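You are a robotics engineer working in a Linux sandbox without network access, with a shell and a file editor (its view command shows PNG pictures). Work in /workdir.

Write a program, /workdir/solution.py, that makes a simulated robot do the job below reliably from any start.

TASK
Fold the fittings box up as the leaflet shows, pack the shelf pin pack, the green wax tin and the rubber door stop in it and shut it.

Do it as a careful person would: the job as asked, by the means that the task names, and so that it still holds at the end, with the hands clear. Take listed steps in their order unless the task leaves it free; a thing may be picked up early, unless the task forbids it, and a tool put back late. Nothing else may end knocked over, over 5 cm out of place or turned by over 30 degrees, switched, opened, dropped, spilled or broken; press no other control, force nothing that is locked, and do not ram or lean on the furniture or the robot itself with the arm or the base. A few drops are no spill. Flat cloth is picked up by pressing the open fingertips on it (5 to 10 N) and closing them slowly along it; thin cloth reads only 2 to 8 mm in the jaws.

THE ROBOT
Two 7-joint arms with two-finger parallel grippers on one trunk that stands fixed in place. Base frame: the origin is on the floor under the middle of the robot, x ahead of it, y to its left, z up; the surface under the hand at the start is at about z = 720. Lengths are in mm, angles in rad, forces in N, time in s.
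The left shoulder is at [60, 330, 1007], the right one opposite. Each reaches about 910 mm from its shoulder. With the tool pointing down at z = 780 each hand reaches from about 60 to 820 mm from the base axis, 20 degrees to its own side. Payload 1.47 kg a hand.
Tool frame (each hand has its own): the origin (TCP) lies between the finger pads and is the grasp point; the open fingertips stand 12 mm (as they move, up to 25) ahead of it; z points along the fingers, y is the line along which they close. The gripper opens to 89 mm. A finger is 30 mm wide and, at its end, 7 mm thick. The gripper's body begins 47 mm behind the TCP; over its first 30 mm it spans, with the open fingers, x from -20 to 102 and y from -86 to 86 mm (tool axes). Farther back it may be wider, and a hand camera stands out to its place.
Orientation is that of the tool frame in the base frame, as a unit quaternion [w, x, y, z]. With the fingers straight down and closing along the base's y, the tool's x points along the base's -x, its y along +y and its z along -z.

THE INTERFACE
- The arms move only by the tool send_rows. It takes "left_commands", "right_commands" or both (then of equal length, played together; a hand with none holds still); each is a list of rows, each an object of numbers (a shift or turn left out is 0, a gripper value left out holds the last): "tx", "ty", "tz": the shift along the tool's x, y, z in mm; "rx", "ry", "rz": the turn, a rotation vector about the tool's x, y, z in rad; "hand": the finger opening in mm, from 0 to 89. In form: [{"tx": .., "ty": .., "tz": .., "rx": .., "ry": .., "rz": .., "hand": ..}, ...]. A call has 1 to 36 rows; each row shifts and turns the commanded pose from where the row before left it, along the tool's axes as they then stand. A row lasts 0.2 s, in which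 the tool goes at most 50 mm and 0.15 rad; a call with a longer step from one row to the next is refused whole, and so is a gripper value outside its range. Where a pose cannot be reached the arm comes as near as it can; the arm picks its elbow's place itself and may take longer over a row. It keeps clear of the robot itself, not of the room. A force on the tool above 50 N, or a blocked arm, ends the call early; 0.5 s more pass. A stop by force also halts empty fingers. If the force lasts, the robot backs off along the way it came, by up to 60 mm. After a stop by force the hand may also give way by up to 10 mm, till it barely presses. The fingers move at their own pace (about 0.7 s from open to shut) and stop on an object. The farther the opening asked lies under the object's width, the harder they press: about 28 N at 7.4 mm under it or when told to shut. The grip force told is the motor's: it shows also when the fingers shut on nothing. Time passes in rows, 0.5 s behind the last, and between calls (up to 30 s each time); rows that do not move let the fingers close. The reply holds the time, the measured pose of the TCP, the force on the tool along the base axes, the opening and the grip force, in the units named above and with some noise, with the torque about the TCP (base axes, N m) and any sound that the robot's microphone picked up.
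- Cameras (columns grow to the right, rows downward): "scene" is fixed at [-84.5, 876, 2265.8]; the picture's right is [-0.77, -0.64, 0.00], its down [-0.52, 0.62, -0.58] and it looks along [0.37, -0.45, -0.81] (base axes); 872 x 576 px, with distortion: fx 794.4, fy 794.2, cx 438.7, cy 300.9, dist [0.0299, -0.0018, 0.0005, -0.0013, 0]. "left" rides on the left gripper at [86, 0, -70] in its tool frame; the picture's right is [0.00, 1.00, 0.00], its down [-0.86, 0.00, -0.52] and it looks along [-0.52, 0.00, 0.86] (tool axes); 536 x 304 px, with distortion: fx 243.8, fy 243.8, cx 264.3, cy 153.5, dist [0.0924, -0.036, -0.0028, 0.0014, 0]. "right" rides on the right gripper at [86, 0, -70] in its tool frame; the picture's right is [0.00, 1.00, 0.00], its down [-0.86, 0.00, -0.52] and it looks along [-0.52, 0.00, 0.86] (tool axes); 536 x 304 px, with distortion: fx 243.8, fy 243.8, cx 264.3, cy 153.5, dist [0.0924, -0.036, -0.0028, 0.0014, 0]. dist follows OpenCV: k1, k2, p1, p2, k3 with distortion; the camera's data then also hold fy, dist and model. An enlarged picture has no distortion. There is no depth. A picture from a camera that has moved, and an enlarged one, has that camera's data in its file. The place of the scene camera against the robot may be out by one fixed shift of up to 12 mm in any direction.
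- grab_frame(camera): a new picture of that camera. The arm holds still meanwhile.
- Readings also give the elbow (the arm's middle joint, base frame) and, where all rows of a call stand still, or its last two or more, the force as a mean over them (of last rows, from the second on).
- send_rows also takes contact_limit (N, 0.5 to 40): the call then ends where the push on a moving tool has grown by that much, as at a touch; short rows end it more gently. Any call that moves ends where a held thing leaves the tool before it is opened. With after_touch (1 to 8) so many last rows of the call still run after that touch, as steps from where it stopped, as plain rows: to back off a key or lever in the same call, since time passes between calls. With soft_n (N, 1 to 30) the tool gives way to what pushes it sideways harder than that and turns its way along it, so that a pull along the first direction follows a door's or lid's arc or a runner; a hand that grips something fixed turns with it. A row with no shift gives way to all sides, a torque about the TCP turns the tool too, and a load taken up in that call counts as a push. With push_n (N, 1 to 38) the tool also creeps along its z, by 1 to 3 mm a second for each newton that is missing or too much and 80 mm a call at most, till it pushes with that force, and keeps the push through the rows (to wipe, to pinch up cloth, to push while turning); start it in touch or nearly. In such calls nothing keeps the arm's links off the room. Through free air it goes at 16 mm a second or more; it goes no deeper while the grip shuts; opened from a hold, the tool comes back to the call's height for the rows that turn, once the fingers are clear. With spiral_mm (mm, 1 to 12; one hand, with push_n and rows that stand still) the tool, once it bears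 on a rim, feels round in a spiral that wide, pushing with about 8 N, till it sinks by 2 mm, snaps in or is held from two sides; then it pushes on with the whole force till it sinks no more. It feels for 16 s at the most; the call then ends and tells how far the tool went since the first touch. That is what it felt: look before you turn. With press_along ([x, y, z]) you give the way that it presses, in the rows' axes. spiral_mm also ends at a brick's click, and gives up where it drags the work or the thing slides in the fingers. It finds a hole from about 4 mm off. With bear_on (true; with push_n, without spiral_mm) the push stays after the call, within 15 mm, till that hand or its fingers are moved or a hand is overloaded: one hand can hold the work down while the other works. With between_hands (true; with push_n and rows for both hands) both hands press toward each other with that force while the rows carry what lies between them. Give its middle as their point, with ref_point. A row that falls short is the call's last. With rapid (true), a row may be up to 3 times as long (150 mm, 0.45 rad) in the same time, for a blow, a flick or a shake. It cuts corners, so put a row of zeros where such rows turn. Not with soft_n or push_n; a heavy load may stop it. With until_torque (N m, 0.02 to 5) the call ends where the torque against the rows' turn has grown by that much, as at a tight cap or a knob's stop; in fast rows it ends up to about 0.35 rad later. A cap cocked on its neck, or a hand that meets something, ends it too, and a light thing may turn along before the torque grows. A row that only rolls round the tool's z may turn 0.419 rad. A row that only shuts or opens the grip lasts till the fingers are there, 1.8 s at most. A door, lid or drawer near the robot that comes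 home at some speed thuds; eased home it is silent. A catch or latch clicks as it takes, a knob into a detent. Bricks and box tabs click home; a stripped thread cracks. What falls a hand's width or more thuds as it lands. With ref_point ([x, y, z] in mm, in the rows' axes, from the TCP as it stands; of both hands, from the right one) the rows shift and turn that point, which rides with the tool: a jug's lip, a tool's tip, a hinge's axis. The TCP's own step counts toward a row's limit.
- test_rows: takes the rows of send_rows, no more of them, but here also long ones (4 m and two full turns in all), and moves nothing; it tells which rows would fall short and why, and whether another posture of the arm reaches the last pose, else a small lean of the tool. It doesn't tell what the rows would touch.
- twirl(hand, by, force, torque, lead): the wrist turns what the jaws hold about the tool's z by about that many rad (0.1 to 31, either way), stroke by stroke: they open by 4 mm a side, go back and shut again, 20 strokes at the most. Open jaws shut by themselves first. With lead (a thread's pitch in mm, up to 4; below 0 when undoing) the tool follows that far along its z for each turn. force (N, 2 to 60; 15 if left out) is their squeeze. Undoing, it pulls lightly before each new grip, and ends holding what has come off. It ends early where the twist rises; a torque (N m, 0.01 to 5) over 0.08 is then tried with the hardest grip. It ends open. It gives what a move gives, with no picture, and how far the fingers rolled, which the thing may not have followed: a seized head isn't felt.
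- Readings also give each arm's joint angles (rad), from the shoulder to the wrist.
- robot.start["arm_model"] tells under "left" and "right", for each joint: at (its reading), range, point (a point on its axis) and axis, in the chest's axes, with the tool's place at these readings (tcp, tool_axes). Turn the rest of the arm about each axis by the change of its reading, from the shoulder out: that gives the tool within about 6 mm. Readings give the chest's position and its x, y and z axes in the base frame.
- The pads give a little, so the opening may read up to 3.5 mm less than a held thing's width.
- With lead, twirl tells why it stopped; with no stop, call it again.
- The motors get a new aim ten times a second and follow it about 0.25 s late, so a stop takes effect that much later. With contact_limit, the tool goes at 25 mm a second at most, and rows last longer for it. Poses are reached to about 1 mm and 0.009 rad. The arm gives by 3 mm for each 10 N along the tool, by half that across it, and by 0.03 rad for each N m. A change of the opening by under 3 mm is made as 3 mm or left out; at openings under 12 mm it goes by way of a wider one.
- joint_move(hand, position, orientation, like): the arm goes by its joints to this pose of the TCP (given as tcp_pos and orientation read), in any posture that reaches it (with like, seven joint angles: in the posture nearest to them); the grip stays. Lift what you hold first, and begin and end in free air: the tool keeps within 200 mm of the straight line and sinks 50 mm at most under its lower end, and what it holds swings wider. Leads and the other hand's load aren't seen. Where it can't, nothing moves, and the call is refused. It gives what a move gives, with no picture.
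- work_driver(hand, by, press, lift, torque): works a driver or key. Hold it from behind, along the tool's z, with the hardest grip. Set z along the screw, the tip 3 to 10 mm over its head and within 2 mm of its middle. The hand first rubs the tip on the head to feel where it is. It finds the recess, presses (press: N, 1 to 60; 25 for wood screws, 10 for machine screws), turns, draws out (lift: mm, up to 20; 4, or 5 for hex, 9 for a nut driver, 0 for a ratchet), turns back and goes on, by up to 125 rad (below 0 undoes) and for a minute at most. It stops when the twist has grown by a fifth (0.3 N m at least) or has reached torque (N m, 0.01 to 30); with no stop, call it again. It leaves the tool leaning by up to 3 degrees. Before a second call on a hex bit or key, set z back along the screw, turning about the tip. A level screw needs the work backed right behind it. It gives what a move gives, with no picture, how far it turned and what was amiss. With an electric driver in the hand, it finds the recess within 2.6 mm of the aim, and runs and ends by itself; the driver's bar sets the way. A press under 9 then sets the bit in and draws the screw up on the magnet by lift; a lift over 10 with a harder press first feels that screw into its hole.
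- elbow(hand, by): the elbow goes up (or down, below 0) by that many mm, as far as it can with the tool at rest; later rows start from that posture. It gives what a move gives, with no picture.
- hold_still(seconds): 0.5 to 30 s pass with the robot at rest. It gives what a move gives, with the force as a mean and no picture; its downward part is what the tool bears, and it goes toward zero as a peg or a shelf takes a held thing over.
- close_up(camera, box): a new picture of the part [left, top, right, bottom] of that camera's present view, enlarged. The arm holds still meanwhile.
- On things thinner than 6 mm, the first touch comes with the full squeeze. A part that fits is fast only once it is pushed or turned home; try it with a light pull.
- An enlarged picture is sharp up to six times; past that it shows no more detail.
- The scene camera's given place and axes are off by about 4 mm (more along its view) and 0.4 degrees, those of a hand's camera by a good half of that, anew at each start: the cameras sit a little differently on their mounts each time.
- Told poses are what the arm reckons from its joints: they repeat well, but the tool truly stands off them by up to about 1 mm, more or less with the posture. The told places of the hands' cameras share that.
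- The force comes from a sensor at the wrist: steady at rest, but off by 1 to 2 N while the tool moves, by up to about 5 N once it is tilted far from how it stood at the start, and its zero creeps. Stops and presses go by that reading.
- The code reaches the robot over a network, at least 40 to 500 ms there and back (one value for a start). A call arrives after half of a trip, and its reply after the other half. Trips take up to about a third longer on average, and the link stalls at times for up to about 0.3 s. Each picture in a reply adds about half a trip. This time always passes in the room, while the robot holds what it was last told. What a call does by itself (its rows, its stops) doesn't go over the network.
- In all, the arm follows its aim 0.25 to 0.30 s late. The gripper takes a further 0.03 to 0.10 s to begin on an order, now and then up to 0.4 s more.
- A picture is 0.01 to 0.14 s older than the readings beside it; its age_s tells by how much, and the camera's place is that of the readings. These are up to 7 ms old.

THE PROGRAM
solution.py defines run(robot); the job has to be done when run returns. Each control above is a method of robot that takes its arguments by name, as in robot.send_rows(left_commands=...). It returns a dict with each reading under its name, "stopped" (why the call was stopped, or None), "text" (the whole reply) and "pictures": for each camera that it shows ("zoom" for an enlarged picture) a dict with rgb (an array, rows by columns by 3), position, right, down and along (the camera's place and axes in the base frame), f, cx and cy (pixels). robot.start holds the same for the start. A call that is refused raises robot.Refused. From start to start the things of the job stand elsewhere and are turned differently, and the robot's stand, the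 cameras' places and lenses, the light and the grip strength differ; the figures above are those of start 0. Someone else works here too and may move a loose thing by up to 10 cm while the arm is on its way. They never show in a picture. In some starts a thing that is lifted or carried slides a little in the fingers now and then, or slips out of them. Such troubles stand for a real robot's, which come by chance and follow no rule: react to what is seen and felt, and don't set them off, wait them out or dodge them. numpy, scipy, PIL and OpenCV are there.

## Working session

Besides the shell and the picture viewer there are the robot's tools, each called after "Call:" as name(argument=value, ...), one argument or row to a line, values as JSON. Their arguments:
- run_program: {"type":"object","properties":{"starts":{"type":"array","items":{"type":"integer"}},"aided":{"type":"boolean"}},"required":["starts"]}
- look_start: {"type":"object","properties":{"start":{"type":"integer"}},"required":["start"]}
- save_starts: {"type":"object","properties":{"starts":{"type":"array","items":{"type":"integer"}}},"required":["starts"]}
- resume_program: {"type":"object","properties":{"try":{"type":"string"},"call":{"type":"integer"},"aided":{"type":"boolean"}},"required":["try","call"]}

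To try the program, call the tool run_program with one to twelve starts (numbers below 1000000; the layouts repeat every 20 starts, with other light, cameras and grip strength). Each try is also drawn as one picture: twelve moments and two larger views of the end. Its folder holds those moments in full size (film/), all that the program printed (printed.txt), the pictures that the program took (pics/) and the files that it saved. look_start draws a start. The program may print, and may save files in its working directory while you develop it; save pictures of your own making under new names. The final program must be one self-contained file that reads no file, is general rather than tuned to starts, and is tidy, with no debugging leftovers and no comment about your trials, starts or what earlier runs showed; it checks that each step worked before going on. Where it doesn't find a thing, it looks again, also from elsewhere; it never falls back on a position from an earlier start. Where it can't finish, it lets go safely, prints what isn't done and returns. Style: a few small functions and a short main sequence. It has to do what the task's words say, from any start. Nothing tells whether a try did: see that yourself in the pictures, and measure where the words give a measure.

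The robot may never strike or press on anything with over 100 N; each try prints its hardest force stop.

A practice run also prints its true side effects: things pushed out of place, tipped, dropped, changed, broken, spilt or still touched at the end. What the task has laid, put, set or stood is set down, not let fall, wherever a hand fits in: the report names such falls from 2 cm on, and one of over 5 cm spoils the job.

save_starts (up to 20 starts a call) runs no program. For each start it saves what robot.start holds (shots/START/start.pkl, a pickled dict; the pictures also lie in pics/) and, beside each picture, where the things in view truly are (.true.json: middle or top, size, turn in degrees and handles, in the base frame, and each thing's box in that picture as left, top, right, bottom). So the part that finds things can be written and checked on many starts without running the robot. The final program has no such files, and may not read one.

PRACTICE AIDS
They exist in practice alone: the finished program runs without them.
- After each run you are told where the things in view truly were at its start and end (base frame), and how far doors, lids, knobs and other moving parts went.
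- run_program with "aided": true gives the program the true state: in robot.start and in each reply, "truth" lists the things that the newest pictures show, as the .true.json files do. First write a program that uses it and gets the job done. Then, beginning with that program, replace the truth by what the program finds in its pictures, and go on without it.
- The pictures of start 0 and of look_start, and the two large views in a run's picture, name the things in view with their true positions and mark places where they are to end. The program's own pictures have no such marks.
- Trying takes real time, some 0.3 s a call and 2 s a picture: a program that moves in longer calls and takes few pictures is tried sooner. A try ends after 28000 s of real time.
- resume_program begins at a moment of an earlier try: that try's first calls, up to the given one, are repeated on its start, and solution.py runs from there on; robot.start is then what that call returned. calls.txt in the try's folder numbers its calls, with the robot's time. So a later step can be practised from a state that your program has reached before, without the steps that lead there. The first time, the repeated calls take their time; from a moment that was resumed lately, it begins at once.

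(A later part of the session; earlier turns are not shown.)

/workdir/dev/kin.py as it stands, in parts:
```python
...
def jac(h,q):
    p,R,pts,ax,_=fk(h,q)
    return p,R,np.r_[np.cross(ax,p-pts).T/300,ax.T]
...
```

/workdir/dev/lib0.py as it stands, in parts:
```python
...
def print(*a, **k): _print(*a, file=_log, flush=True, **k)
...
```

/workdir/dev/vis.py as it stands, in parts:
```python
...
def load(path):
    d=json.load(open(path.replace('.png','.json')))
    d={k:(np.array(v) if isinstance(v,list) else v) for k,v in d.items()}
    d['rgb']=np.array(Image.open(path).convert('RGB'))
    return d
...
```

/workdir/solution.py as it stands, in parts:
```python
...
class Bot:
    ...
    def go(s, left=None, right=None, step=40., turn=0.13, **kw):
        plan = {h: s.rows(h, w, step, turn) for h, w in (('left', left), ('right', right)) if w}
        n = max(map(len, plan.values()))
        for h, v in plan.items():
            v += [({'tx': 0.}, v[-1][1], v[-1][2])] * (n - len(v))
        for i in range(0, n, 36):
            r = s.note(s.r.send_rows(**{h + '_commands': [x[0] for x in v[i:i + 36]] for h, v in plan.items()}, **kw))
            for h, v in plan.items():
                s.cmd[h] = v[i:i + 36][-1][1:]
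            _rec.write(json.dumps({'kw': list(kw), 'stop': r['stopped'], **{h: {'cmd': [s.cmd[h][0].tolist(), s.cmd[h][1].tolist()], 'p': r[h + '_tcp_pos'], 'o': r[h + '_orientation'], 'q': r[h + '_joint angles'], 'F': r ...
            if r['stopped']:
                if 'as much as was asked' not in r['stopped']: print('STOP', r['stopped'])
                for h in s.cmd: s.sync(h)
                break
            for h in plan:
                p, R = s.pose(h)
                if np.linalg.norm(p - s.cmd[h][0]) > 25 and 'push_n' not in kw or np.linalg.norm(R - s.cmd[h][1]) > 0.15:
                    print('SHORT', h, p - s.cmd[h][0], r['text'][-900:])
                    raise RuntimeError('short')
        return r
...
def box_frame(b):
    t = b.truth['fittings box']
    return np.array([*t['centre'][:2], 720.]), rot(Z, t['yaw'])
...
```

```bash
cd /workdir && cat $(ls -d runs/* | tail -1)/log.txt
```

```text
[-22.6  -2.7   4.2] [  3.4 -12.3  33.1]
 t 8.1 box [543.0, -141.0, 721.0] -157.0 0 | 
above [153.1  -0.7   6.9] [-0.3 -0.1  0.2] | L [-22.7  -2.5   4.2] [  4.1 -13.7  34.6]  t 10.5 box [543.0, -141.0, 721.0] -157.0 0 | 
down [152.4  -0.2   0.9] [ 1.6 -0.   7.2] | L [-22.8  -2.3   4.2] [  3.8 -13.2  34.3]  t 12.0 box [543.0, -141.0, 721.0] -157.0 0 | 
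147 [148.6  -0.4   1. ] [ 4.  -0.2  7.1] | L [-22.9  -2.2   4.2] [  3.6 -13.1  34.1]  t 13.5 box [543.0, -141.0, 721.0] -157.0 0 | 
143 [145.   -0.2   0.9] [ 4.3 -0.4  7.6] | L [-22.9  -2.    4.2] [  3.6 -12.8  34.1]  t 14.8 box [543.0, -141.0, 721.0] -157.0 0 | 
139 [143.4  -0.2   0.4] [ 7.9 -0.1  7.4] | L [-22.9  -1.9   4.3] [  3.4 -12.6  33.8]  t 16.1 box [543.0, -141.0, 721.0] -157.0 0 | 
135 [142.    0.4   0.1] [12.1 -0.2 10.2] | L [-23.6  -1.5   4.4] [  2.4 -10.7  32.8]  t 17.9 box [544.0, -141.0, 721.0] -157.0 0 | 
4 [141.    1.2   1.7] [ 8.6  1.  -0.2] | L [-24.8  -0.4   4.2] [ 1.1 -9.1 33.3]  t 19.0 box [546.0, -142.0, 721.0] -157.0 0 | right_side=1.3
8 [140.9   1.4   4.2] [ 8.2  1.3 -0.9] | L [-24.8  -0.4   4.2] [ 1.  -8.9 33.3]  t 19.9 box [546.0, -142.0, 721.0] -157.0 0 | right_side=4.4
12 [140.7   1.4   6.1] [ 8.8  2.4 -1.4] | L [-24.9  -0.4   4.2] [ 1.  -8.8 33.1]  t 20.8 box [546.0, -142.0, 721.0] -157.0 0 | right_side=7.0
16 [140.5   1.5   7.9] [ 9.3  2.5 -1.6] | L [-24.9  -0.4   4.2] [ 0.9 -8.8 33.2]  t 21.7 box [546.0, -142.0, 721.0] -157.0 0 | right_side=9.6
22 [139.5   1.4  10.8] [ 9.9  2.  -2.1] | L [-25.   -0.3   4.2] [ 0.9 -8.8 33.2]  t 22.8 box [546.0, -142.0, 721.0] -157.0 0 | right_side=13.4
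30 [138.3   1.3  15.2] [10.3  1.7 -2.1] | L [-25.   -0.2   4.2] [ 0.5 -8.7 33.1]  t 23.9 box [546.0, -142.0, 721.0] -157.0 0 | right_side=19.1
40 [133.2   1.5  19.7] [ 6.7  1.4 -3.9] | L [-26.2   0.1   4.6] [-1.8 -8.8 33.8]  t 24.9 box [548.0, -142.0, 721.0] -157.0 0 | right_side=3.3
off [159.9  -0.3  30.8] [-0.1  0.2  0.1] | L [-26.1   0.2   4.6] [-0.2 -8.8 34.2]  t 26.2 box [548.0, -142.0, 721.0] -157.0 0 | right_side=3.3
above [152.8   0.    7.1] [ 0.   0.1 -0.3] | L [-26.1   0.2   4.6] [-0.  -8.8 34.1]  t 28.6 box [548.0, -142.0, 721.0] -157.0 0 | right_side=3.3
down [153.1  -0.2   0.3] [1.6 0.2 5.1] | L [-26.2   0.4   4.5] [-0.4 -8.4 34.1]  t 30.1 box [548.0, -142.0, 721.0] -157.0 0 | right_side=3.3
147 [147.6  -0.3   0.4] [ 4.  -0.   7.1] | L [-26.2   0.4   4.5] [-0.5 -8.2 33.9]  t 31.6 box [548.0, -142.0, 721.0] -157.0 0 | right_side=3.3
143 [143.6  -0.1   0.3] [4.7 0.5 8. ] | L [-26.3   0.4   4.5] [-0.5 -8.3 33.9]  t 32.9 box [548.0, -142.0, 721.0] -157.0 0 | right_side=3.3
139 [140.5  -0.1   0.4] [ 6.1 -0.3  8.3] | L [-26.2   0.5   4.5] [-0.7 -8.1 33.7]  t 34.1 box [548.0, -142.0, 721.0] -157.0 0 | right_side=3.2
135 [140.1  -0.1   0.4] [12.3  0.4 12.3] | L [-26.2   0.5   4.6] [-0.8 -7.9 33.6]  t 35.4 box [548.0, -142.0, 721.0] -157.0 0 | right_side=3.2
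4 [139.7  -0.1   2.6] [ 7.4  0.4 -0.1] | L [-26.2   0.5   4.5] [-0.7 -8.3 33.9]  t 36.5 box [548.0, -142.0, 721.0] -157.0 0 | right_side=6.0
8 [139.4  -0.3   4.7] [ 7.  -1.3  0. ] | L [-26.2   0.5   4.5] [-0.6 -7.9 33.5]  t 37.4 box [548.0, -142.0, 721.0] -157.0 0 | right_side=8.9
12 [138.8   0.1   6.3] [ 6.8 -0.3 -1.1] | L [-26.3   0.5   4.5] [-0.7 -8.1 33.8]  t 38.3 box [548.0, -142.0, 721.0] -157.0 0 | right_side=11.2
16 [138.3   0.3   8.5] [ 7.1  0.1 -1.5] | L [-26.3   0.6   4.5] [-0.8 -7.8 33.8]  t 39.2 box [548.0, -142.0, 721.0] -157.0 0 | right_side=13.8
22 [137.1   0.1  12. ] [ 6.4  0.5 -2.4] | L [-26.4   0.7   4.5] [-0.5 -8.  33.9]  t 40.3 box [548.0, -142.0, 721.0] -157.0 0 | right_side=18.7
30 [136.1  -0.   15.8] [ 7.5 -0.1 -1.9] | L [-26.4   0.7   4.6] [-0.9 -7.7 33.5]  t 41.4 box [548.0, -142.0, 721.0] -157.0 0 | right_side=23.6
40 [133.3   0.2  20.4] [9.7 0.2 0. ] | L [-26.4   0.7   4.6] [-0.7 -7.5 33.6]  t 42.5 box [548.0, -142.0, 721.0] -157.0 0 | right_side=30.5
50 [129.1   0.3  26.1] [12.1 -0.1  4.4] | L [-26.5   0.7   4.6] [-1.1 -7.3 33.1]  t 43.6 box [548.0, -142.0, 721.0] -157.0 0 | right_side=41.0
off [159.   -0.4  31.3] [-0.2 -0.2  0.4] | L [-26.5   0.7   4.6] [-0.5 -7.5 33.9]  t 44.7 box [548.0, -142.0, 721.0] -157.0 0 | right_side=16.1
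```

```bash
cd /workdir && cat > dev/fitk.py <<'EOF'
import json,glob,sys,numpy as np
sys.path.insert(0,'dev')
from kin import *
from scipy.optimize import nnls
np.set_printoptions(precision=2,suppress=True,linewidth=200)
A=[];B=[];info=[]
for f in sorted(glob.glob('runs/*/rec.txt')):
    for l in open(f):
        r=json.loads(l)
        if r['kw'] or r['stop']: continue
        for h in ('left','right'):
            if h not in r: continue
            d=r[h]; F=np.array(d['F']); M=np.array(d['M'])
            if np.linalg.norm(F)<3: continue
            p,R,J=jac(h,d['q']); J[:3]*=0.3
            tau=J.T@np.r_[F,M]
            Rm=Rot.from_quat([*d['o'][1:],d['o'][0]]).as_matrix()
            e=np.r_[(np.array(d['p'])-d['cmd'][0]),Rot.from_matrix(Rm@np.array(d['cmd'][1]).T).as_rotvec()*150]
            a=J*tau; a[:3]*=1000; a[3:]*=150
            A.append(a);B.append(e);info.append((f[5:8],F))
A=np.array(A);B=np.array(B)
c,_=nnls(A.reshape(-1,7),B.ravel())
print('compliance rad/Nm',c*1000,'K',1/np.maximum(c,1e-9))
res=B-A@c
print('rms',res.std(0),'of',B.std(0))
for i in range(0,len(B),max(1,len(B)//40)): print(info[i][0],info[i][1],B[i],res[i])
EOF
python3 dev/fitk.py
```

```text
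compliance rad/Nm [ 1.67  2.07  2.55  0.79 21.1   4.55  1.  ] K [ 598.32  482.92  392.17 1268.6    47.4   219.59  995.82]
rms [0.53 0.52 1.06 0.45 0.88 0.41] of [3.05 1.7  2.66 0.73 1.17 0.33]
014 [-0.5 -0.6  5.1] [ 0.41  0.06  1.22 -0.58  0.36  0.7 ] [-0.56 -0.11  0.22 -0.84  0.72  0.71]
014 [-1.2 -1.1 10.9] [ 1.6   0.42  3.72 -0.16  0.44  0.7 ] [-0.65 -0.09  1.45 -0.83  1.32  0.9 ]
014 [-2.8 -1.3 19. ] [2.19 0.69 6.02 0.34 0.11 0.71] [-1.42 -1.04  2.1  -0.61  1.65  0.06]
014 [-4.1 -1.6 20.3] [ 1.86  0.41  6.42 -0.07  1.11  0.3 ] [-1.22 -0.96  2.78 -1.29  2.32  0.48]
014 [-3.6 -1.7 18.7] [ 1.95  0.53  5.84  0.52 -0.71  0.04] [-1.03 -0.58  2.49 -0.63  0.46  0.38]
014 [2.3 1.1 6.5] [ 3.46  1.07  3.28  1.16 -1.64 -0.74] [ 0.06 -0.31  0.71  0.18 -0.13 -0.35]
014 [3.  1.  5.6] [ 3.7   1.58  2.68  0.28 -1.39 -0.  ] [ 0.28  0.54  0.27 -0.63  0.1   0.43]
014 [1.8 1.3 4.4] [ 2.41  1.16  1.65  0.35 -0.75 -0.03] [ 0.19 -0.36 -0.13 -0.55  0.28  0.36]
014 [1.9 0.9 3.4] [ 1.41  0.65  0.84  0.04 -0.1   0.32] [-0.37 -0.07 -0.56 -0.51  0.69  0.54]
014 [1.3 0.4 2.7] [ 0.88  0.18  0.35  0.49 -0.26 -0.07] [-0.49  0.21 -0.77  0.32  0.31 -0.13]
014 [0.7 0.7 2.9] [ 0.07  0.29 -0.17 -0.18  0.81 -0.19] [-0.84 -0.23 -1.27 -0.5   1.22 -0.17]
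015 [-1.5 -0.6  7.2] [ 0.55  0.51  2.68 -0.45  1.06  0.29] [-0.36 -0.09  1.4  -0.9   1.42  0.34]
015 [-3.8 -1.4  7.1] [-1.45 -0.08  2.58 -0.79  1.64  0.29] [-0.92 -0.35  2.2  -0.98  1.33  0.12]
015 [-4.1 -1.3  7.6] [-1.62 -0.46  2.38 -0.87  2.06  0.29] [-1.   -0.88  1.96 -1.11  1.71  0.12]
015 [-7.3 -3.1  7.4] [-3.7  -1.45  1.78 -1.19  2.64 -0.13] [-1.26 -0.88  2.68 -1.    1.41 -0.47]
015 [-11.2  -4.6  10.2] [-5.67 -3.04  1.18 -1.45  3.89 -0.37] [-1.74 -2.01  2.79 -1.05  1.93 -0.89]
015 [-7.5 -4.3 -0.2] [-4.84 -3.47 -2.16 -0.86  2.06 -0.13] [-0.63 -1.12  0.95  0.12 -0.01 -0.4 ]
015 [-7.  -4.4 -0.9] [-4.87 -3.57 -1.99 -1.27  1.97 -0.14] [-0.83 -0.96  1.14 -0.23 -0.04 -0.36]
015 [-7.1 -5.7 -1.4] [-5.04 -3.63 -2.39 -1.27  1.97 -0.14] [-0.99  0.07  1.06  0.05 -0.15 -0.28]
015 [-7.5 -6.  -1.6] [-5.36 -3.96 -2.86 -1.27  1.97 -0.14] [-1.13 -0.06  0.77  0.14 -0.25 -0.32]
015 [-8.3 -5.8 -2.1] [-5.61 -3.81 -3.27 -1.29  1.97  0.27] [-0.69 -0.09  0.74  0.21 -0.53 -0.02]
015 [-8.8 -5.7 -2.1] [-6.29 -4.12 -3.17 -1.36  2.39 -0.14] [-1.07 -0.54  0.96  0.19 -0.24 -0.56]
015 [-5.6 -3.9 -3.9] [-4.76 -3.85 -3.16 -0.26  1.32 -0.37] [-1.24 -1.11 -0.02  0.68 -0.49 -0.06]
015 [-1.4 -0.8  5.1] [-0.24  0.11  2.25 -0.11 -0.49  0.29] [-0.57 -0.06  1.77 -0.32 -0.41  0.31]
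015 [-3.7 -1.6  7.1] [-0.65  0.02  2.35  0.23  0.01  0.7 ] [-0.12 -0.08  2.09  0.07 -0.31  0.61]
015 [-4.1 -2.3  8. ] [-0.62 -0.07  2.35 -0.45  0.09  0.29] [-0.14  0.26  2.08 -0.51 -0.26  0.17]
015 [-5.7 -2.1  8.3] [-1.29 -0.45  2.45 -0.11  0.59  0.7 ] [ 0.11 -0.51  2.46 -0.2  -0.13  0.5 ]
015 [-11.1  -5.2  12.3] [-4.46 -1.84  2.45 -0.79  1.75  0.04] [-0.93 -0.41  3.43 -0.39 -0.09 -0.31]
015 [-6.6 -3.3 -0.1] [-4.23 -1.57 -0.69 -1.37  1.41  0.05] [-0.33  0.36  1.46 -0.51 -0.46 -0.14]
015 [-6.9 -1.6  0. ] [-4.26 -1.47 -0.91 -1.12  1.25  0.05] [-0.06 -0.83  1.11 -0.55 -0.64 -0.22]
015 [-6.4 -2.4 -1.1] [-3.93 -1.73 -1.61 -1.12  1.25  0.05] [ 0.16 -0.27  0.62 -0.25 -0.64 -0.33]
015 [-6.5 -2.9 -1.5] [-3.95 -1.86 -1.68 -1.28  1.    0.3 ] [ 0.27  0.02  0.7  -0.3  -0.98 -0.02]
015 [-5.7 -3.  -2.4] [-4.   -1.71 -1.5  -1.29  0.99  0.05] [-0.09  0.44  0.87 -0.22 -0.87 -0.22]
015 [-6.9 -2.9 -1.9] [-4.88 -1.92 -1.9  -1.62  1.58  0.3 ] [-0.42 -0.02  0.63 -0.55 -0.51 -0.04]
015 [-8.8 -4.   0. ] [-5.25 -2.36 -2.08 -1.71  1.99 -0.11] [-0.21  0.06  0.67 -0.45 -0.42 -0.56]
015 [-11.2  -4.7   4.4] [-5.14 -2.39 -0.51 -1.46  1.83 -0.12] [ 0.11 -0.17  1.98 -0.31 -0.73 -0.63]
```

```bash
cd /workdir && python3 - <<'EOF'
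s=open('dev/fitk.py').read()
s=s.replace("A.append(a);","z=Rm[:,2]; a=np.c_[a,np.r_[z*(z@F),0,0,0],np.r_[F-z*(z@F),0,0,0],np.r_[0,0,0,M*150]]\n            A.append(a);").replace("reshape(-1,7)","reshape(-1,10)")
open('dev/fitk.py','w').write(s)
EOF
python3 dev/fitk.py | head -30
```

```text
compliance rad/Nm [  0.66   0.61   1.2    1.14   8.31   1.47   0.   245.91 191.31  23.03] K [1.52e+03 1.63e+03 8.33e+02 8.76e+02 1.20e+02 6.80e+02 1.00e+09 4.07e+00 5.23e+00 4.34e+01]
rms [0.45 0.39 0.55 0.35 0.52 0.33] of [3.05 1.7  2.66 0.73 1.17 0.33]
014 [-0.5 -0.6  5.1] [ 0.41  0.06  1.22 -0.58  0.36  0.7 ] [-0.14  0.01 -0.54 -0.62 -0.09  0.56]
014 [-1.2 -1.1 10.9] [ 1.6   0.42  3.72 -0.16  0.44  0.7 ] [ 0.35  0.19 -0.1  -0.39  0.04  0.63]
014 [-2.8 -1.3 19. ] [2.19 0.69 6.02 0.34 0.11 0.71] [ 0.29 -0.2  -0.62  0.29  0.18 -0.58]
014 [-4.1 -1.6 20.3] [ 1.86  0.41  6.42 -0.07  1.11  0.3 ] [ 0.58 -0.12 -0.34  0.19  0.35  0.41]
014 [-3.6 -1.7 18.7] [ 1.95  0.53  5.84  0.52 -0.71  0.04] [ 0.67  0.14 -0.4   0.57 -1.43  0.26]
014 [2.3 1.1 6.5] [ 3.46  1.07  3.28  1.16 -1.64 -0.74] [ 0.59 -0.28  0.13  0.51 -0.09 -0.7 ]
014 [3.  1.  5.6] [ 3.7   1.58  2.68  0.28 -1.39 -0.  ] [ 0.72  0.41 -0.17 -0.3  -0.17  0.12]
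014 [1.8 1.3 4.4] [ 2.41  1.16  1.65  0.35 -0.75 -0.03] [ 0.41 -0.12 -0.48 -0.2   0.23  0.12]
014 [1.9 0.9 3.4] [ 1.41  0.65  0.84  0.04 -0.1   0.32] [-0.28 -0.13 -0.81 -0.08  0.22  0.46]
014 [1.3 0.4 2.7] [ 0.88  0.18  0.35  0.49 -0.26 -0.07] [-0.35 -0.09 -0.9   0.58  0.1  -0.2 ]
014 [0.7 0.7 2.9] [ 0.07  0.29 -0.17 -0.18  0.81 -0.19] [-0.8  -0.23 -1.39 -0.22  1.13 -0.26]
015 [-1.5 -0.6  7.2] [ 0.55  0.51  2.68 -0.45  1.06  0.29] [ 0.22  0.31  0.31 -0.49  0.27  0.27]
015 [-3.8 -1.4  7.1] [-1.45 -0.08  2.58 -0.79  1.64  0.29] [-0.31  0.31  0.85 -0.52  0.27  0.14]
015 [-4.1 -1.3  7.6] [-1.62 -0.46  2.38 -0.87  2.06  0.29] [-0.38 -0.15  0.52 -0.55  0.49  0.21]
015 [-7.3 -3.1  7.4] [-3.7  -1.45  1.78 -1.19  2.64 -0.13] [-0.46  0.07  0.85 -0.57  0.49 -0.33]
015 [-11.2  -4.6  10.2] [-5.67 -3.04  1.18 -1.45  3.89 -0.37] [-0.56 -0.64  0.16 -0.24  0.94 -0.49]
015 [-7.5 -4.3 -0.2] [-4.84 -3.47 -2.16 -0.86  2.06 -0.13] [-0.15 -0.61 -0.01 -0.04  0.43 -0.24]
015 [-7.  -4.4 -0.9] [-4.87 -3.57 -1.99 -1.27  1.97 -0.14] [-0.36 -0.6   0.34 -0.44  0.47 -0.24]
015 [-7.1 -5.7 -1.4] [-5.04 -3.63 -2.39 -1.27  1.97 -0.14] [-0.34  0.15  0.28 -0.34  0.38 -0.32]
015 [-7.5 -6.  -1.6] [-5.36 -3.96 -2.86 -1.27  1.97 -0.14] [-0.42  0.02 -0.   -0.3   0.45 -0.36]
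015 [-8.3 -5.8 -2.1] [-5.61 -3.81 -3.27 -1.29  1.97  0.27] [-0.1   0.12 -0.04 -0.2   0.23  0.08]
015 [-8.8 -5.7 -2.1] [-6.29 -4.12 -3.17 -1.36  2.39 -0.14] [-0.5  -0.25  0.18 -0.21  0.55 -0.38]
015 [-5.6 -3.9 -3.9] [-4.76 -3.85 -3.16 -0.26  1.32 -0.37] [-0.82 -1.06 -0.08 -0.16  0.81  0.1 ]
015 [-1.4 -0.8  5.1] [-0.24  0.11  2.25 -0.11 -0.49  0.29] [-0.25  0.17  0.77 -0.25 -0.7   0.23]
015 [-3.7 -1.6  7.1] [-0.65  0.02  2.35  0.23  0.01  0.7 ] [ 0.39  0.46  0.63 -0.09 -0.59  0.51]
015 [-4.1 -2.3  8. ] [-0.62 -0.07  2.35 -0.45  0.09  0.29] [ 0.52  0.73  0.44 -0.55 -0.54  0.07]
015 [-5.7 -2.1  8.3] [-1.29 -0.45  2.45 -0.11  0.59  0.7 ] [ 0.73  0.27  0.71 -0.36 -0.37  0.49]
015 [-11.1  -5.2  12.3] [-4.46 -1.84  2.45 -0.79  1.75  0.04] [ 0.26  0.66  0.6  -0.48 -0.21 -0.1 ]
```

```bash
cd /workdir && python3 -c "
import pickle
d=pickle.load(open('shots/1/start.pkl','rb'))
print(d.keys()); print(d['arm_model']); print(d['text'])
for s in range(20):
    d=pickle.load(open(f'shots/{s}/start.pkl','rb'))
    print(s,d['left_tcp_pos'],d['left_joint angles'],d['right_tcp_pos'],d['right_joint angles'],d['chest position'])
"
```

```text
dict_keys(['stopped', 'text', 't', 'left_tcp_pos', 'left_orientation', 'left_wrist_force', 'left_moment', 'left_opening', 'left_grasp_force', 'left_joint angles', 'left_elbow', 'right_tcp_pos', 'right_orientation', 'right_wrist_force', 'right_moment', 'right_opening', 'right_grasp_force', 'right_joint angles', 'right_elbow', 'chest position', 'chest axes', 'pictures', 'arm_model'])
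{'left': {'at': [0.68801, -0.26267, -0.24958, 2.12476, -0.0672, 1.27252, -2.67507], 'range': [[-3.05433, 3.05433], [-2.02458, 2.05949], [-3.05433, 3.05433], [-0.05236, 3.15905], [-3.05433, 3.05433], [-1.65806, 3.10669], [-3.05433, 3.05433]], 'point': [[60.0, 330.0, 0.0], [60.0, 330.0, 0.0], [1.2, 378.3, 282.9], [47.4, 357.1, 296.2], [362.5, 204.4, 269.4], [362.5, 204.4, 269.4], [430.3, 170.2, 172.4]], 'axis': [[0.0, 0.0, -1.0], [0.635, 0.7725, 0.0], [0.2006, -0.1649, -0.9657], [0.431, 0.9001, -0.0641], [-0.8537, 0.4298, 0.294], [0.4497, 0.8932, 0.0001], [0.0001, -0.0001, 1.0]], 'slides': [False, False, False, False, False, False, False], 'tcp': [430.3, 170.2, 22.6], 'tool_axes': [[-1.0, -0.0001, 0.0001], [-0.0001, 1.0, 0.0001], [-0.0001, 0.0001, -1.0]]}, 'right': {'at': [1.47533, -0.43825, -0.86446, 2.01638, -0.33179, 1.42558, -2.43386], 'range': [[-3.05433, 3.05433], [-2.02458, 2.05949], [-3.05433, 3.05433], [-0.05236, 3.15905], [-3.05433, 3.05433], [-1.65806, 3.10669], [-3.05433, 3.05433]], 'point': [[60.0, -330.0, 0.0], [60.0, -330.0, 0.0], [48.1, -453.8, 265.3], [90.8, -426.9, 279.8], [372.5, -218.5, 303.7], [372.5, -218.5, 303.7], [430.4, -168.9, 207.0]], 'axis': [[0.0, 0.0, 1.0], [-0.9954, 0.0954, 0.0], [-0.0405, -0.4224, 0.9055], [-0.5804, 0.7476, 0.3228], [0.7513, 0.6445, -0.1418], [-0.651, 0.759, 0.0003], [0.0021, 0.0022, -1.0]], 'slides': [False, False, False, False, False, False, False], 'tcp': [430.7, -168.5, 57.2], 'tool_axes': [[-1.0, -0.0012, -0.0021], [-0.0012, 1.0, 0.0022], [0.0021, 0.0022, -1.0]]}}
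t: 0.0
left_tcp_pos: [430.2, 170.4, 1029.6]
left_orientation: [0.0, 0.0, 1.0, 0.0]
left_wrist_force: [0.0, 0.0, 0.0]
left_moment: [0.0, 0.0, 0.0]
left_opening: 88.9
left_grasp_force: 0.2
left_joint angles: [0.688, -0.264, -0.25, 2.124, -0.068, 1.272, -2.676]
left_elbow: [47.0, 356.9, 1302.9]
right_tcp_pos: [430.8, -168.3, 1064.3]
right_orientation: [0.001, -0.001, 1.0, 0.001]
right_wrist_force: [0.0, 0.0, 0.0]
right_moment: [0.0, 0.0, 0.0]
right_opening: 88.9
right_grasp_force: 0.1
right_joint angles: [1.475, -0.438, -0.864, 2.016, -0.332, 1.426, -2.433]
right_elbow: [90.9, -426.9, 1286.8]
chest position: [-0.1, -0.2, 1006.9]
chest axes: [[1.0, 0.0004, 0.0], [-0.0004, 1.0, 0.0], [0.0, 0.0, 1.0]]
0 [482.6, 436.4, 1043.3] [-0.642, -0.159, 0.365, 1.983, 0.058, 1.307, 2.843] [451.2, -102.7, 979.1] [0.454, -0.065, 0.072, 2.077, 0.005, 1.127, -2.621] [-0.1, -0.0, 1007.0]
1 [430.2, 170.4, 1029.6] [0.688, -0.264, -0.25, 2.124, -0.068, 1.272, -2.676] [430.8, -168.3, 1064.3] [1.475, -0.438, -0.864, 2.016, -0.332, 1.426, -2.433] [-0.1, -0.2, 1006.9]
2 [407.4, 219.6, 1044.1] [0.651, -0.407, -0.284, 2.199, -0.113, 1.337, -2.724] [478.9, -236.4, 1010.8] [1.513, -0.433, -1.114, 2.072, -0.401, 1.292, -2.588] [0.1, 0.0, 1007.0]
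3 [486.6, 219.1, 963.4] [1.689, -0.412, -1.295, 2.131, -0.433, 1.164, -2.545] [418.4, -197.6, 1030.6] [1.401, -0.541, -0.843, 2.169, -0.403, 1.368, -2.423] [-0.0, 0.0, 1007.0]
4 [483.2, 186.3, 964.3] [0.548, -0.072, -0.215, 2.128, -0.017, 1.084, -2.8] [400.6, -231.2, 1038.2] [1.339, -0.674, -0.794, 2.222, -0.466, 1.445, -2.412] [-0.1, -0.0, 1007.0]
5 [507.5, 163.5, 967.8] [0.096, 0.03, 0.264, 2.005, -0.007, 1.108, -2.777] [537.8, -291.6, 986.8] [1.796, -0.457, -1.513, 1.941, -0.48, 1.264, -2.697] [0.1, -0.0, 1007.1]
6 [414.4, 206.3, 1066.5] [0.925, -0.405, -0.476, 2.103, -0.185, 1.405, -2.63] [594.4, -217.2, 975.8] [-0.845, 0.782, 1.473, 1.651, -0.785, 1.443, -2.429] [0.0, -0.0, 1007.1]
7 [632.2, 206.0, 969.2] [-0.469, 0.557, 0.911, 1.503, -0.447, 1.302, -2.653] [443.7, -322.4, 989.0] [1.257, -0.663, -1.009, 2.253, -0.565, 1.326, -2.63] [0.0, 0.1, 1007.0]
8 [413.4, 208.6, 1044.5] [0.661, -0.375, -0.278, 2.175, -0.103, 1.328, -2.714] [436.7, -152.9, 995.1] [1.456, -0.337, -0.911, 2.159, -0.283, 1.206, -2.466] [0.0, -0.1, 1006.9]
9 [471.5, 238.9, 1021.4] [1.33, -0.367, -0.967, 2.077, -0.312, 1.292, -2.66] [443.7, -131.5, 983.3] [0.819, -0.143, -0.325, 2.142, -0.051, 1.136, -2.623] [-0.2, 0.0, 1007.0]
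10 [421.8, 191.4, 1016.6] [0.672, -0.318, -0.267, 2.208, -0.089, 1.241, -2.697] [479.3, -107.3, 1037.5] [0.426, -0.017, 0.063, 1.857, 0.0, 1.3, -2.653] [0.0, 0.1, 1006.9]
11 [439.5, 145.3, 1006.1] [0.696, -0.187, -0.225, 2.124, -0.045, 1.201, -2.651] [421.7, -189.4, 1062.0] [1.442, -0.52, -0.838, 2.066, -0.38, 1.449, -2.423] [-0.0, -0.0, 1007.0]
12 [446.0, 124.0, 1059.1] [0.717, -0.147, -0.209, 1.932, -0.031, 1.353, -2.625] [422.6, -188.9, 1053.2] [1.435, -0.513, -0.843, 2.089, -0.38, 1.422, -2.421] [0.0, -0.1, 1007.0]
13 [480.8, 231.9, 1009.7] [1.602, -0.476, -1.166, 2.058, -0.454, 1.314, -2.538] [632.4, -170.8, 972.9] [-0.332, 0.555, 0.82, 1.447, -0.408, 1.316, -2.627] [-0.0, 0.0, 1007.1]
14 [444.2, 250.7, 1061.0] [1.182, -0.454, -0.787, 2.061, -0.321, 1.419, -2.642] [435.8, -153.8, 995.8] [1.456, -0.34, -0.909, 2.161, -0.284, 1.211, -2.463] [-0.1, 0.1, 1007.0]
15 [448.4, 290.1, 1001.5] [1.307, -0.597, -0.986, 2.208, -0.506, 1.325, -2.597] [590.0, -174.8, 962.1] [-0.41, 0.382, 0.82, 1.693, -0.298, 1.196, -2.656] [0.1, -0.1, 1007.0]
16 [425.5, 181.8, 1050.8] [0.682, -0.298, -0.257, 2.094, -0.077, 1.337, -2.686] [438.4, -147.9, 1031.3] [1.454, -0.33, -0.878, 2.058, -0.262, 1.309, -2.468] [-0.0, 0.1, 1007.0]
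17 [428.1, 176.1, 1051.2] [0.688, -0.283, -0.253, 2.08, -0.072, 1.337, -2.681] [442.2, -135.8, 1060.7] [0.979, -0.194, -0.461, 1.955, -0.087, 1.361, -2.597] [-0.1, -0.0, 1007.0]
18 [480.9, 231.1, 986.4] [1.62, -0.478, -1.208, 2.11, -0.471, 1.248, -2.527] [428.2, -174.9, 1035.7] [1.435, -0.449, -0.86, 2.107, -0.344, 1.353, -2.44] [0.1, -0.0, 1006.9]
19 [526.4, 180.3, 967.0] [2.126, -0.504, -1.604, 1.936, -0.538, 1.237, -2.433] [387.9, -252.2, 1057.7] [1.288, -0.74, -0.74, 2.21, -0.473, 1.529, -2.426] [-0.0, 0.2, 1007.2]
```

```bash
cd /workdir && cat > dev/arm.py <<'EOF'
import numpy as np
import cv2
from dataclasses import dataclass, replace
from scipy.spatial.transform import Rotation

TABLE = 720.0
X, Y, Z = np.eye(3)
HANDS = ('left', 'right')
JOINT_STIFFNESS = np.array([1500., 1500., 1000., 1000., 1000., 800., 800.])   # N m / rad
TOOL_GIVE = np.diag([0.15, 0.15, 0.3])                                        # mm / N
PAD_WIDTH, PAD_THICK = 31.0, 7.0


class Trouble(Exception):
    """A step did not come off."""


def vec(*a):
    return np.array(a, float)


def unit(v):
    return np.asarray(v, float) / np.linalg.norm(v)


def turn(axis, degrees):
    return Rotation.from_rotvec(unit(axis) * np.radians(degrees)).as_matrix()


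def sincos(degrees):
    return np.sin(np.radians(degrees)), np.cos(np.radians(degrees))


def wrap(degrees, middle=0.0):
    return (degrees - middle + 180.0) % 360.0 - 180.0 + middle


def finger_reach(gap):
    """How far the fingertips stand ahead of the TCP at this opening."""
    return np.sqrt(55.0 ** 2 - (gap / 2 - 9) ** 2) - 30.0


def tool_axes(heading, lean):
    """Fingers down, camera side toward heading, top leaning by lean (degrees toward x and y)."""
    upright = turn(Z, heading) @ np.diag([1., -1., -1.])
    return Rotation.from_rotvec(np.radians([-lean[1], lean[0], 0])).as_matrix() @ upright


@dataclass
class Pose:
    tip: np.ndarray      # the point midway between the fingertips
    heading: float
    lean: np.ndarray
    gap: float

    @property
    def axes(self):
        return tool_axes(self.heading, self.lean)

    @property
    def tcp(self):
        return self.tip - self.axes[:, 2] * finger_reach(self.gap)

    def shifted(self, by):
        return replace(self, tip=self.tip + by)

    def toward(self, other, t):
        return Pose(*(a + (b - a) * t for a, b in zip(vars(self).values(), vars(other).values())))


class Arms:
    """Both arms, moved along ways of poses."""

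    def __init__(self, robot):
        self.robot, self.last = robot, robot.start
        self.model = MODEL or robot.start['arm_model']
        self.aim, self.sent = {}, {}
        for hand in HANDS:
            self.resync(hand)

    def call(self, control, **arguments):
        reply = getattr(self.robot, control)(**arguments)
        if 'left_tcp_pos' in reply:
            self.last = reply
        return reply

    def heading(self, hand, degrees):
        """The same heading, in the range through which this wrist can roll."""
        return wrap(degrees, 32.0 if hand == 'right' else -32.0)

    def measured(self, hand):
        w, x, y, z = self.last[hand + '_orientation']
        axes = Rotation.from_quat([x, y, z, w]).as_matrix()
        up, gap = -axes[:, 2], self.last[hand + '_opening']
        lean = up[:2] / max(np.hypot(*up[:2]), 1e-9) * np.degrees(np.arccos(min(up[2], 1.0)))
        ahead = tool_axes(0, lean).T @ axes[:, 0]
        heading = self.heading(hand, np.degrees(np.arctan2(-ahead[1], ahead[0])))
        return Pose(self.last[hand + '_tcp_pos'] + axes[:, 2] * finger_reach(gap), heading, lean, gap)

    def force(self, hand):
        return np.array(self.last[hand + '_wrist_force'])

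    def resync(self, hand):
        self.aim[hand] = self.measured(hand)

    def give(self, hand):
        """The tool's shift for each newton that acts on it (3 x 3), in the present posture."""
        model = self.model[hand]
        moved, shift, points, axes = np.eye(3), np.zeros(3), [], []
        for angle, at, point, axis in zip(self.last[hand + '_joint angles'], model['at'], model['point'], model['axis']):
            points.append(moved @ point + shift)
            axes.append(moved @ axis)
            step = turn(axes[-1], np.degrees(angle - at))
            moved, shift = step @ moved, step @ (shift - points[-1]) + points[-1]
        levers = np.cross(axes, moved @ model['tcp'] + shift - np.array(points))
        tool = self.aim[hand].axes
        return levers.T @ (levers / JOINT_STIFFNESS[:, None]) / 1000 + tool @ TOOL_GIVE @ tool.T

    def pushing(self, hand, pose, force):
        """The pose to ask for so that the tool stands at pose while it pushes with force."""
        return pose.shifted(self.give(hand) @ force)

    def steps(self, hand, way, pace, spin):
        here, out = self.aim[hand], []
        for there in way:
            angle = Rotation.from_matrix(here.axes.T @ there.axes).magnitude()
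            angle = max(angle, np.radians(abs(there.heading - here.heading)))
            n = int(max(np.linalg.norm(there.tcp - here.tcp) / pace, angle / spin, 0)) + 1
            out += [here.toward(there, (i + 1) / n) for i in range(n)]
            here = there
        return out

    def row(self, here, there):
        shift = here.axes.T @ (there.tcp - here.tcp)
        spin = Rotation.from_matrix(here.axes.T @ there.axes).as_rotvec()
        return dict(zip(('tx', 'ty', 'tz', 'rx', 'ry', 'rz', 'hand'),
                        map(float, (*shift, *spin, np.clip(there.gap, 0, 89)))))

    def move(self, ways, pace=35.0, spin=0.125, **options):
        """Take each named hand through its poses. Returns why it was stopped, or None."""
        plans = {hand: [self.aim[hand]] + self.steps(hand, way, pace, spin) for hand, way in ways.items()}
        count = max(map(len, plans.values()))
        for first in range(0, count - 1, 36):
            rows = {}
            for hand, plan in plans.items():
                part = (plan + plan[-1:] * count)[first:min(first + 37, count)]
                rows[hand + '_commands'] = [self.row(a, b) for a, b in zip(part, part[1:])]
                self.aim[hand] = part[-1]
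            reply = self.call('send_rows', **rows, **options)
            if reply['stopped']:
                for hand in HANDS:
                    self.aim[hand] = replace(self.measured(hand), gap=self.aim[hand].gap)
                return reply['stopped']
            for hand in plans:
                self.check_reached(hand)
        return None

    def check_reached(self, hand):
        is_at, aim = self.measured(hand), self.aim[hand]
        miss = is_at.tcp - aim.tcp - self.give(hand) @ self.force(hand)
        if np.linalg.norm(miss) > 8 or Rotation.from_matrix(is_at.axes.T @ aim.axes).magnitude() > 0.1:
            self.aim[hand] = replace(is_at, gap=aim.gap)
            raise Trouble(f'the {hand} hand cannot reach {aim.tip.round()}')
EOF
cat > dev/dbg.py <<'EOF'

# ---------------- development only ----------------
import json, pickle, os
_log = open('log.txt', 'w')
_print = print
def print(*a, **k): _print(*a, file=_log, flush=True, **k)
np.set_printoptions(precision=1, suppress=True, linewidth=220)
TRUTH = {}
NCALL = [0]
_call = Arms.call
def _note(r):
    for t in r.get('truth') or []: TRUTH[t['name']] = t
def call(self, control, **kw):
    r = _call(self, control, **kw); _note(r); NCALL[0] += 1
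    if r.get('stopped'): print('STOP', r['stopped'])
    for l in r['text'].split('\n'):
        if l.startswith('sound') and 'none' not in l.lower() or 'short' in l: print('   >>', l[:300])
    return r
Arms.call = call
def angles():
    return ' '.join(f"{k[13:].replace('right ', 'R').replace('left ', 'L').replace(' ', '_')}={t['now']}" for k, t in TRUTH.items() if 'now' in t and 'fittings' in k and abs(t['now']) > 0.5)
def state(a, tag=''):
    t = TRUTH['fittings box']
    print(tag, f'[{NCALL[0]}] t', a.last['t'], 'box', t['centre'], t['yaw'], t['tilt'], '|', angles())
def rep(a, box, tag='', hands=HANDS):
    s = ''
    for h in hands:
        m = a.measured(h)
        s += f"{h[0].upper()} {box.local(m.tip)} F {box.axes.T @ a.force(h)} w {m.gap} g {a.last[h + '_grasp_force']} "
    state(a, f'{tag} {s}')
def scene_zoom(a, p, r=230):
    c = a.robot.start['pictures'].get('scene') or SCENE
    if not SCENE: SCENE.update(c)
    d = np.array(p) - c['position']; z = d @ c['along']
    u, v, k = c['f'] * (d @ c['right']) / z + c['cx'], c['f'] * (d @ c['down']) / z + c['cy'], c['f'] * r / z
    box = np.clip([u - 1.5 * k, v - k, u + 1.5 * k, v + k], 0, [872, 576, 872, 576])
    return a.call('close_up', camera='scene', box=[int(b) for b in box])
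_s = pickle.load(open('/workdir/shots/1/start.pkl', 'rb')) if os.path.exists('/workdir/shots/1/start.pkl') else None
SCENE = {}
EOF
python3 - <<'EOF'
import pickle
d=pickle.load(open('/workdir/shots/1/start.pkl','rb'))
c=d['pictures']['scene']
s=open('/workdir/dev/dbg.py').read()
s=s[:s.index('_s = pickle')]
s+="SCENE = "+repr({k:(list(map(float,c[k])) if hasattr(c[k],'__len__') else c[k]) for k in ('position','right','down','along','f','cx','cy')})+"\n"
s+="MODEL = "+repr(d['arm_model'])+"\n"
s=s.replace("c = a.robot.start['pictures'].get('scene') or SCENE\n    if not SCENE: SCENE.update(c)","c = (a.robot.start.get('pictures') or {}).get('scene') or SCENE")
open('/workdir/dev/dbg.py','w').write(s)
EOF
cat > dev/fold.py <<'EOF'


class Box:
    """Where the blank lies: the middle of its floor and the turn of its axes."""

    def __init__(self, x, y, yaw):
        self.origin, self.yaw, self.axes = vec(x, y, TABLE), yaw, turn(Z, yaw)

    def world(self, p):
        return self.origin + self.axes @ p

    def local(self, p):
        return self.axes.T @ (p - self.origin)


def stance(arms, hand, box, point, heading, lean=(0, 0), gap=0.0, by=(0, 0, 0)):
    """The pose, from the box's axes, that brings the spot `by` (tool axes, from the tips' middle) to point."""
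    pose = Pose(box.world(vec(*point)), arms.heading(hand, heading + box.yaw), (box.axes @ vec(*lean, 0))[:2], gap)
    return pose.shifted(-pose.axes @ vec(*by))


def travel(arms, targets, height=130.0):
    """Up, across and down to the poses."""
    ways = {}
    for hand, there in targets.items():
        here = arms.aim[hand]
        top = max(TABLE + height, there.tip[2])
        ways[hand] = [here.shifted(Z * max(0, top - here.tip[2])), there.shifted(Z * (top - there.tip[2])), there]
    if arms.move(ways):
        raise Trouble('a hand met something on its way')


def feel_down(arms, hand, pose):
    """Lower the hand from just above pose till it touches; gives the pose of that touch."""
    arms.move({hand: [pose.shifted(Z * 5)]}, pace=10)
    idle = arms.force(hand)
    arms.move({hand: [arms.pushing(hand, pose, -5 * Z)] * 3}, pace=3)
    if (arms.force(hand) - idle)[2] < 2:
        arms.move({hand: [arms.pushing(hand, pose.shifted(-2 * Z), -5 * Z)] * 3}, pace=3)
    return pose.shifted(Z * (arms.measured(hand).tip - pose.tip)[2])


def hold(arms, hand, box, point, heading, lean, press):
    pose = stance(arms, hand, box, (*point, 3), heading, lean)
    pose = pose.shifted(Z * (abs(pose.axes[2, :2]) @ (PAD_WIDTH / 2 - 2, PAD_THICK - 1)))
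    travel(arms, {hand: pose.shifted(Z * 20)})
    arms.move({hand: [pose.shifted(Z * 4), arms.pushing(hand, pose, -press * Z)] + [arms.pushing(hand, pose, -press * Z)] * 2}, pace=4)
    return pose
EOF
cat > dev/e8.py <<'EOF'

def fold_panel(a, h, box, hinge, out, L, heading, upto, holder, held, press, N=13, f=3.5, log=True):
    hinge, out = vec(*hinge, 0), vec(*out, 0)
    base = stance(a, h, box, hinge, heading)
    U = box.axes @ out
    base = base.shifted(U * PAD_THICK)
    def at(s, z, Fs=0, Fz=0): return a.pushing(h, base.shifted(U * s + Z * z), U * Fs + Z * Fz)
    travel(a, {h: at(L + 6, 20)})
    a.move({h: [at(L + 6, 4), at(L + 6, 0, 0, -4), at(L + 6, 0, 0, -4)]}, pace=4); rep(a, box, 'down')
    z0 = a.measured(h).tip[2] - TABLE
    a.move({h: [at(L, z0, -3, -4)]}, pace=2); rep(a, box, 'edge')
    a.move({h: [at(L, z0, -N, -3)] * 2, holder: [a.pushing(holder, held, -press * Z + U * N * 0.5)]}, pace=2); rep(a, box, 'press')
    def way(t):
        s, c = sincos(t)
        k = np.clip((t - 35) / 45, 0, 1)
        n = N * np.clip((65 - t) / 30, 0, 1)
        ft = f * min(1, t / 15)
        if t < 90: p = (L * c + 1.5 * s, 1.5 + L * s - 1.5 * c - 8 * k)
        else: p = ((L - 8) * c + 1.5 * s, 1.5 + (L - 8) * s - 1.5 * c)
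        return at(p[0], p[1] + z0, -n * c - ft * s, -n * s + ft * c)
    for t in [5, 10, 15, 20, 28, 35, 45, 55, 65, 80, 90, 105, 120, 130, 138, 150, 160, 170, 178]:
        if t > upto: break
        w = {h: [way(t)]}
        if t == 55: w[holder] = [a.pushing(holder, held, -press * Z)]
        a.move(w, pace=3)
        if log: rep(a, box, t)
    a.move({h: [way(t) for t in range(int(upto), 89, -15)] + [at(25, 40), at(28, 60)]}, pace=8); rep(a, box, 'off')

def tbox():
    t = TRUTH['fittings box']
    return Box(*t['centre'][:2], t['yaw'])

def run(robot):
    a = Arms(robot); _note(robot.start)
    box = Box(538, -134.7, -156.6)
    scene_zoom(a, box.origin)
    held = hold(a, 'left', box, (-20, -45), 0, (0, -25), 32); rep(a, box, 'hold')
    fold_panel(a, 'right', box, (101.5, 30), (1, 0), 45.5, 90, 138, 'left', held, 32)
    scene_zoom(a, box.origin)
    a.move({'left': [held.shifted(Z * 5), held.shifted(Z * 100)]}, pace=10)
    rep(a, box, 'released')
EOF
cat dev/arm.py dev/dbg.py dev/fold.py dev/e8.py > solution.py
```

```text
(no output)
```

Call:
run_program(
  starts=[1],
  aided=true,
)

```text
start 1: the program ran to its end; ended at 48 s after 26 calls; force stops 0; side effects: none; picture: runs/016_start1/film.png
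truly, at the start (base frame, mm): fittings box middle [538.0, -135.0, 722.0], turned -157.0 degrees; shelf pin pack middle [634.0, 244.0, 733.0], turned 9.0 degrees; fittings box inside top [539.0, -136.0, 723.0], turned -157.0 degrees; green wax tin middle [458.0, 93.0, 732.0], turned -17.0 degrees; rubber door stop middle [559.0, 119.0, 735.0], turned -4.0 degrees; fittings box right side middle [424.0, -184.0, 722.0], turned to -0.0 degrees (shut 90.0, open 0.0); fittings box inner wall middle [478.0, 3.0, 722.0], turned to 0.0 degrees (shut 90.0, open 0.0); watch cushion middle [433.0, 370.0, 737.0], turned -90.0 degrees; fittings box right front ear middle [384.0, -91.0, 722.0], turned to -0.0 degrees (shut 90.0, open 0.0); fittings box right back ear middle [464.0, -275.0, 722.0], turned to 0.0 degrees (shut 90.0, open 0.0); watch cushion middle [513.0, 370.0, 737.0], turned -90.0 degrees; fittings box wall top middle [488.0, -20.0, 722.0], turned to 0.0 degrees (shut 90.0, open 0.0); fittings box front wall middle [498.0, -44.0, 722.0], turned to -0.0 degrees (shut 90.0, open 0.0); fittings box back wall middle [577.0, -226.0, 722.0], turned to -0.1 degrees (shut 90.0, open 0.0); watch cushion middle [593.0, 370.0, 737.0], turned -90.0 degrees; fittings box left front ear middle [611.0, 8.0, 722.0], turned to -0.0 degrees (shut 90.0, open 0.0)
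truly, at the end (base frame, mm): fittings box middle [538.0, -135.0, 722.0], turned -156.0 degrees; shelf pin pack middle [634.0, 244.0, 733.0], turned 9.0 degrees; fittings box inside top [539.0, -136.0, 723.0], turned -156.0 degrees; green wax tin middle [458.0, 93.0, 732.0], turned -17.0 degrees; rubber door stop middle [559.0, 119.0, 735.0], turned -4.0 degrees; fittings box right side middle [424.0, -185.0, 722.0], turned to 0.0 degrees (shut 90.0, open 0.0); fittings box right back ear middle [464.0, -275.0, 722.0], turned to 0.0 degrees (shut 90.0, open 0.0); fittings box front wall middle [498.0, -44.0, 722.0], turned to 0.0 degrees (shut 90.0, open 0.0); fittings box wall top middle [488.0, -20.0, 722.0], turned to -0.0 degrees (shut 90.0, open 0.0); fittings box right front ear middle [384.0, -91.0, 722.0], turned to 0.0 degrees (shut 90.0, open 0.0); fittings box inner wall middle [478.0, 3.0, 722.0], turned to -0.0 degrees (shut 90.0, open 0.0); fittings box left front ear middle [611.0, 8.0, 722.0], turned to 0.0 degrees (shut 90.0, open 0.0); fittings box left side middle [652.0, -85.0, 722.0], turned to 0.0 degrees (shut 90.0, open 0.0); fittings box back wall middle [578.0, -226.0, 722.0], turned to -0.0 degrees (shut 90.0, open 0.0); fittings box right lid wing middle [512.0, -360.0, 722.0], turned to 0.0 degrees (shut 90.0, open 0.0); fittings box left back ear middle [691.0, -176.0, 722.0], turned to 0.0 degrees (shut 90.0, open 0.0)
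truly, parts that move: fittings box right side turns from 90 (shut) to 0 (open) degrees: -0 at the start, -0 to 8.6 on the way, 0 at the end; fittings box inner wall turns from 90 (shut) to 0 (open) degrees: 0 at the start, 0 to 0 on the way, -0 at the end; fittings box right front ear turns from 90 (shut) to 0 (open) degrees: -0 at the start, -0 to -0 on the way, 0 at the end; fittings box right back ear turns from 90 (shut) to 0 (open) degrees: 0 at the start, 0 to 0 on the way, 0 at the end; fittings box wall top turns from 90 (shut) to 0 (open) degrees: 0 at the start, 0 to 0 on the way, -0 at the end; fittings box front wall turns from 90 (shut) to 0 (open) degrees: -0 at the start, -0 to -0 on the way, 0 at the end; fittings box back wall turns from 90 (shut) to 0 (open) degrees: -0.1 at the start, -0.1 to 0 on the way, -0 at the end; fittings box left front ear turns from 90 (shut) to 0 (open) degrees: -0 at the start, -0 to -0 on the way, 0 at the end
```

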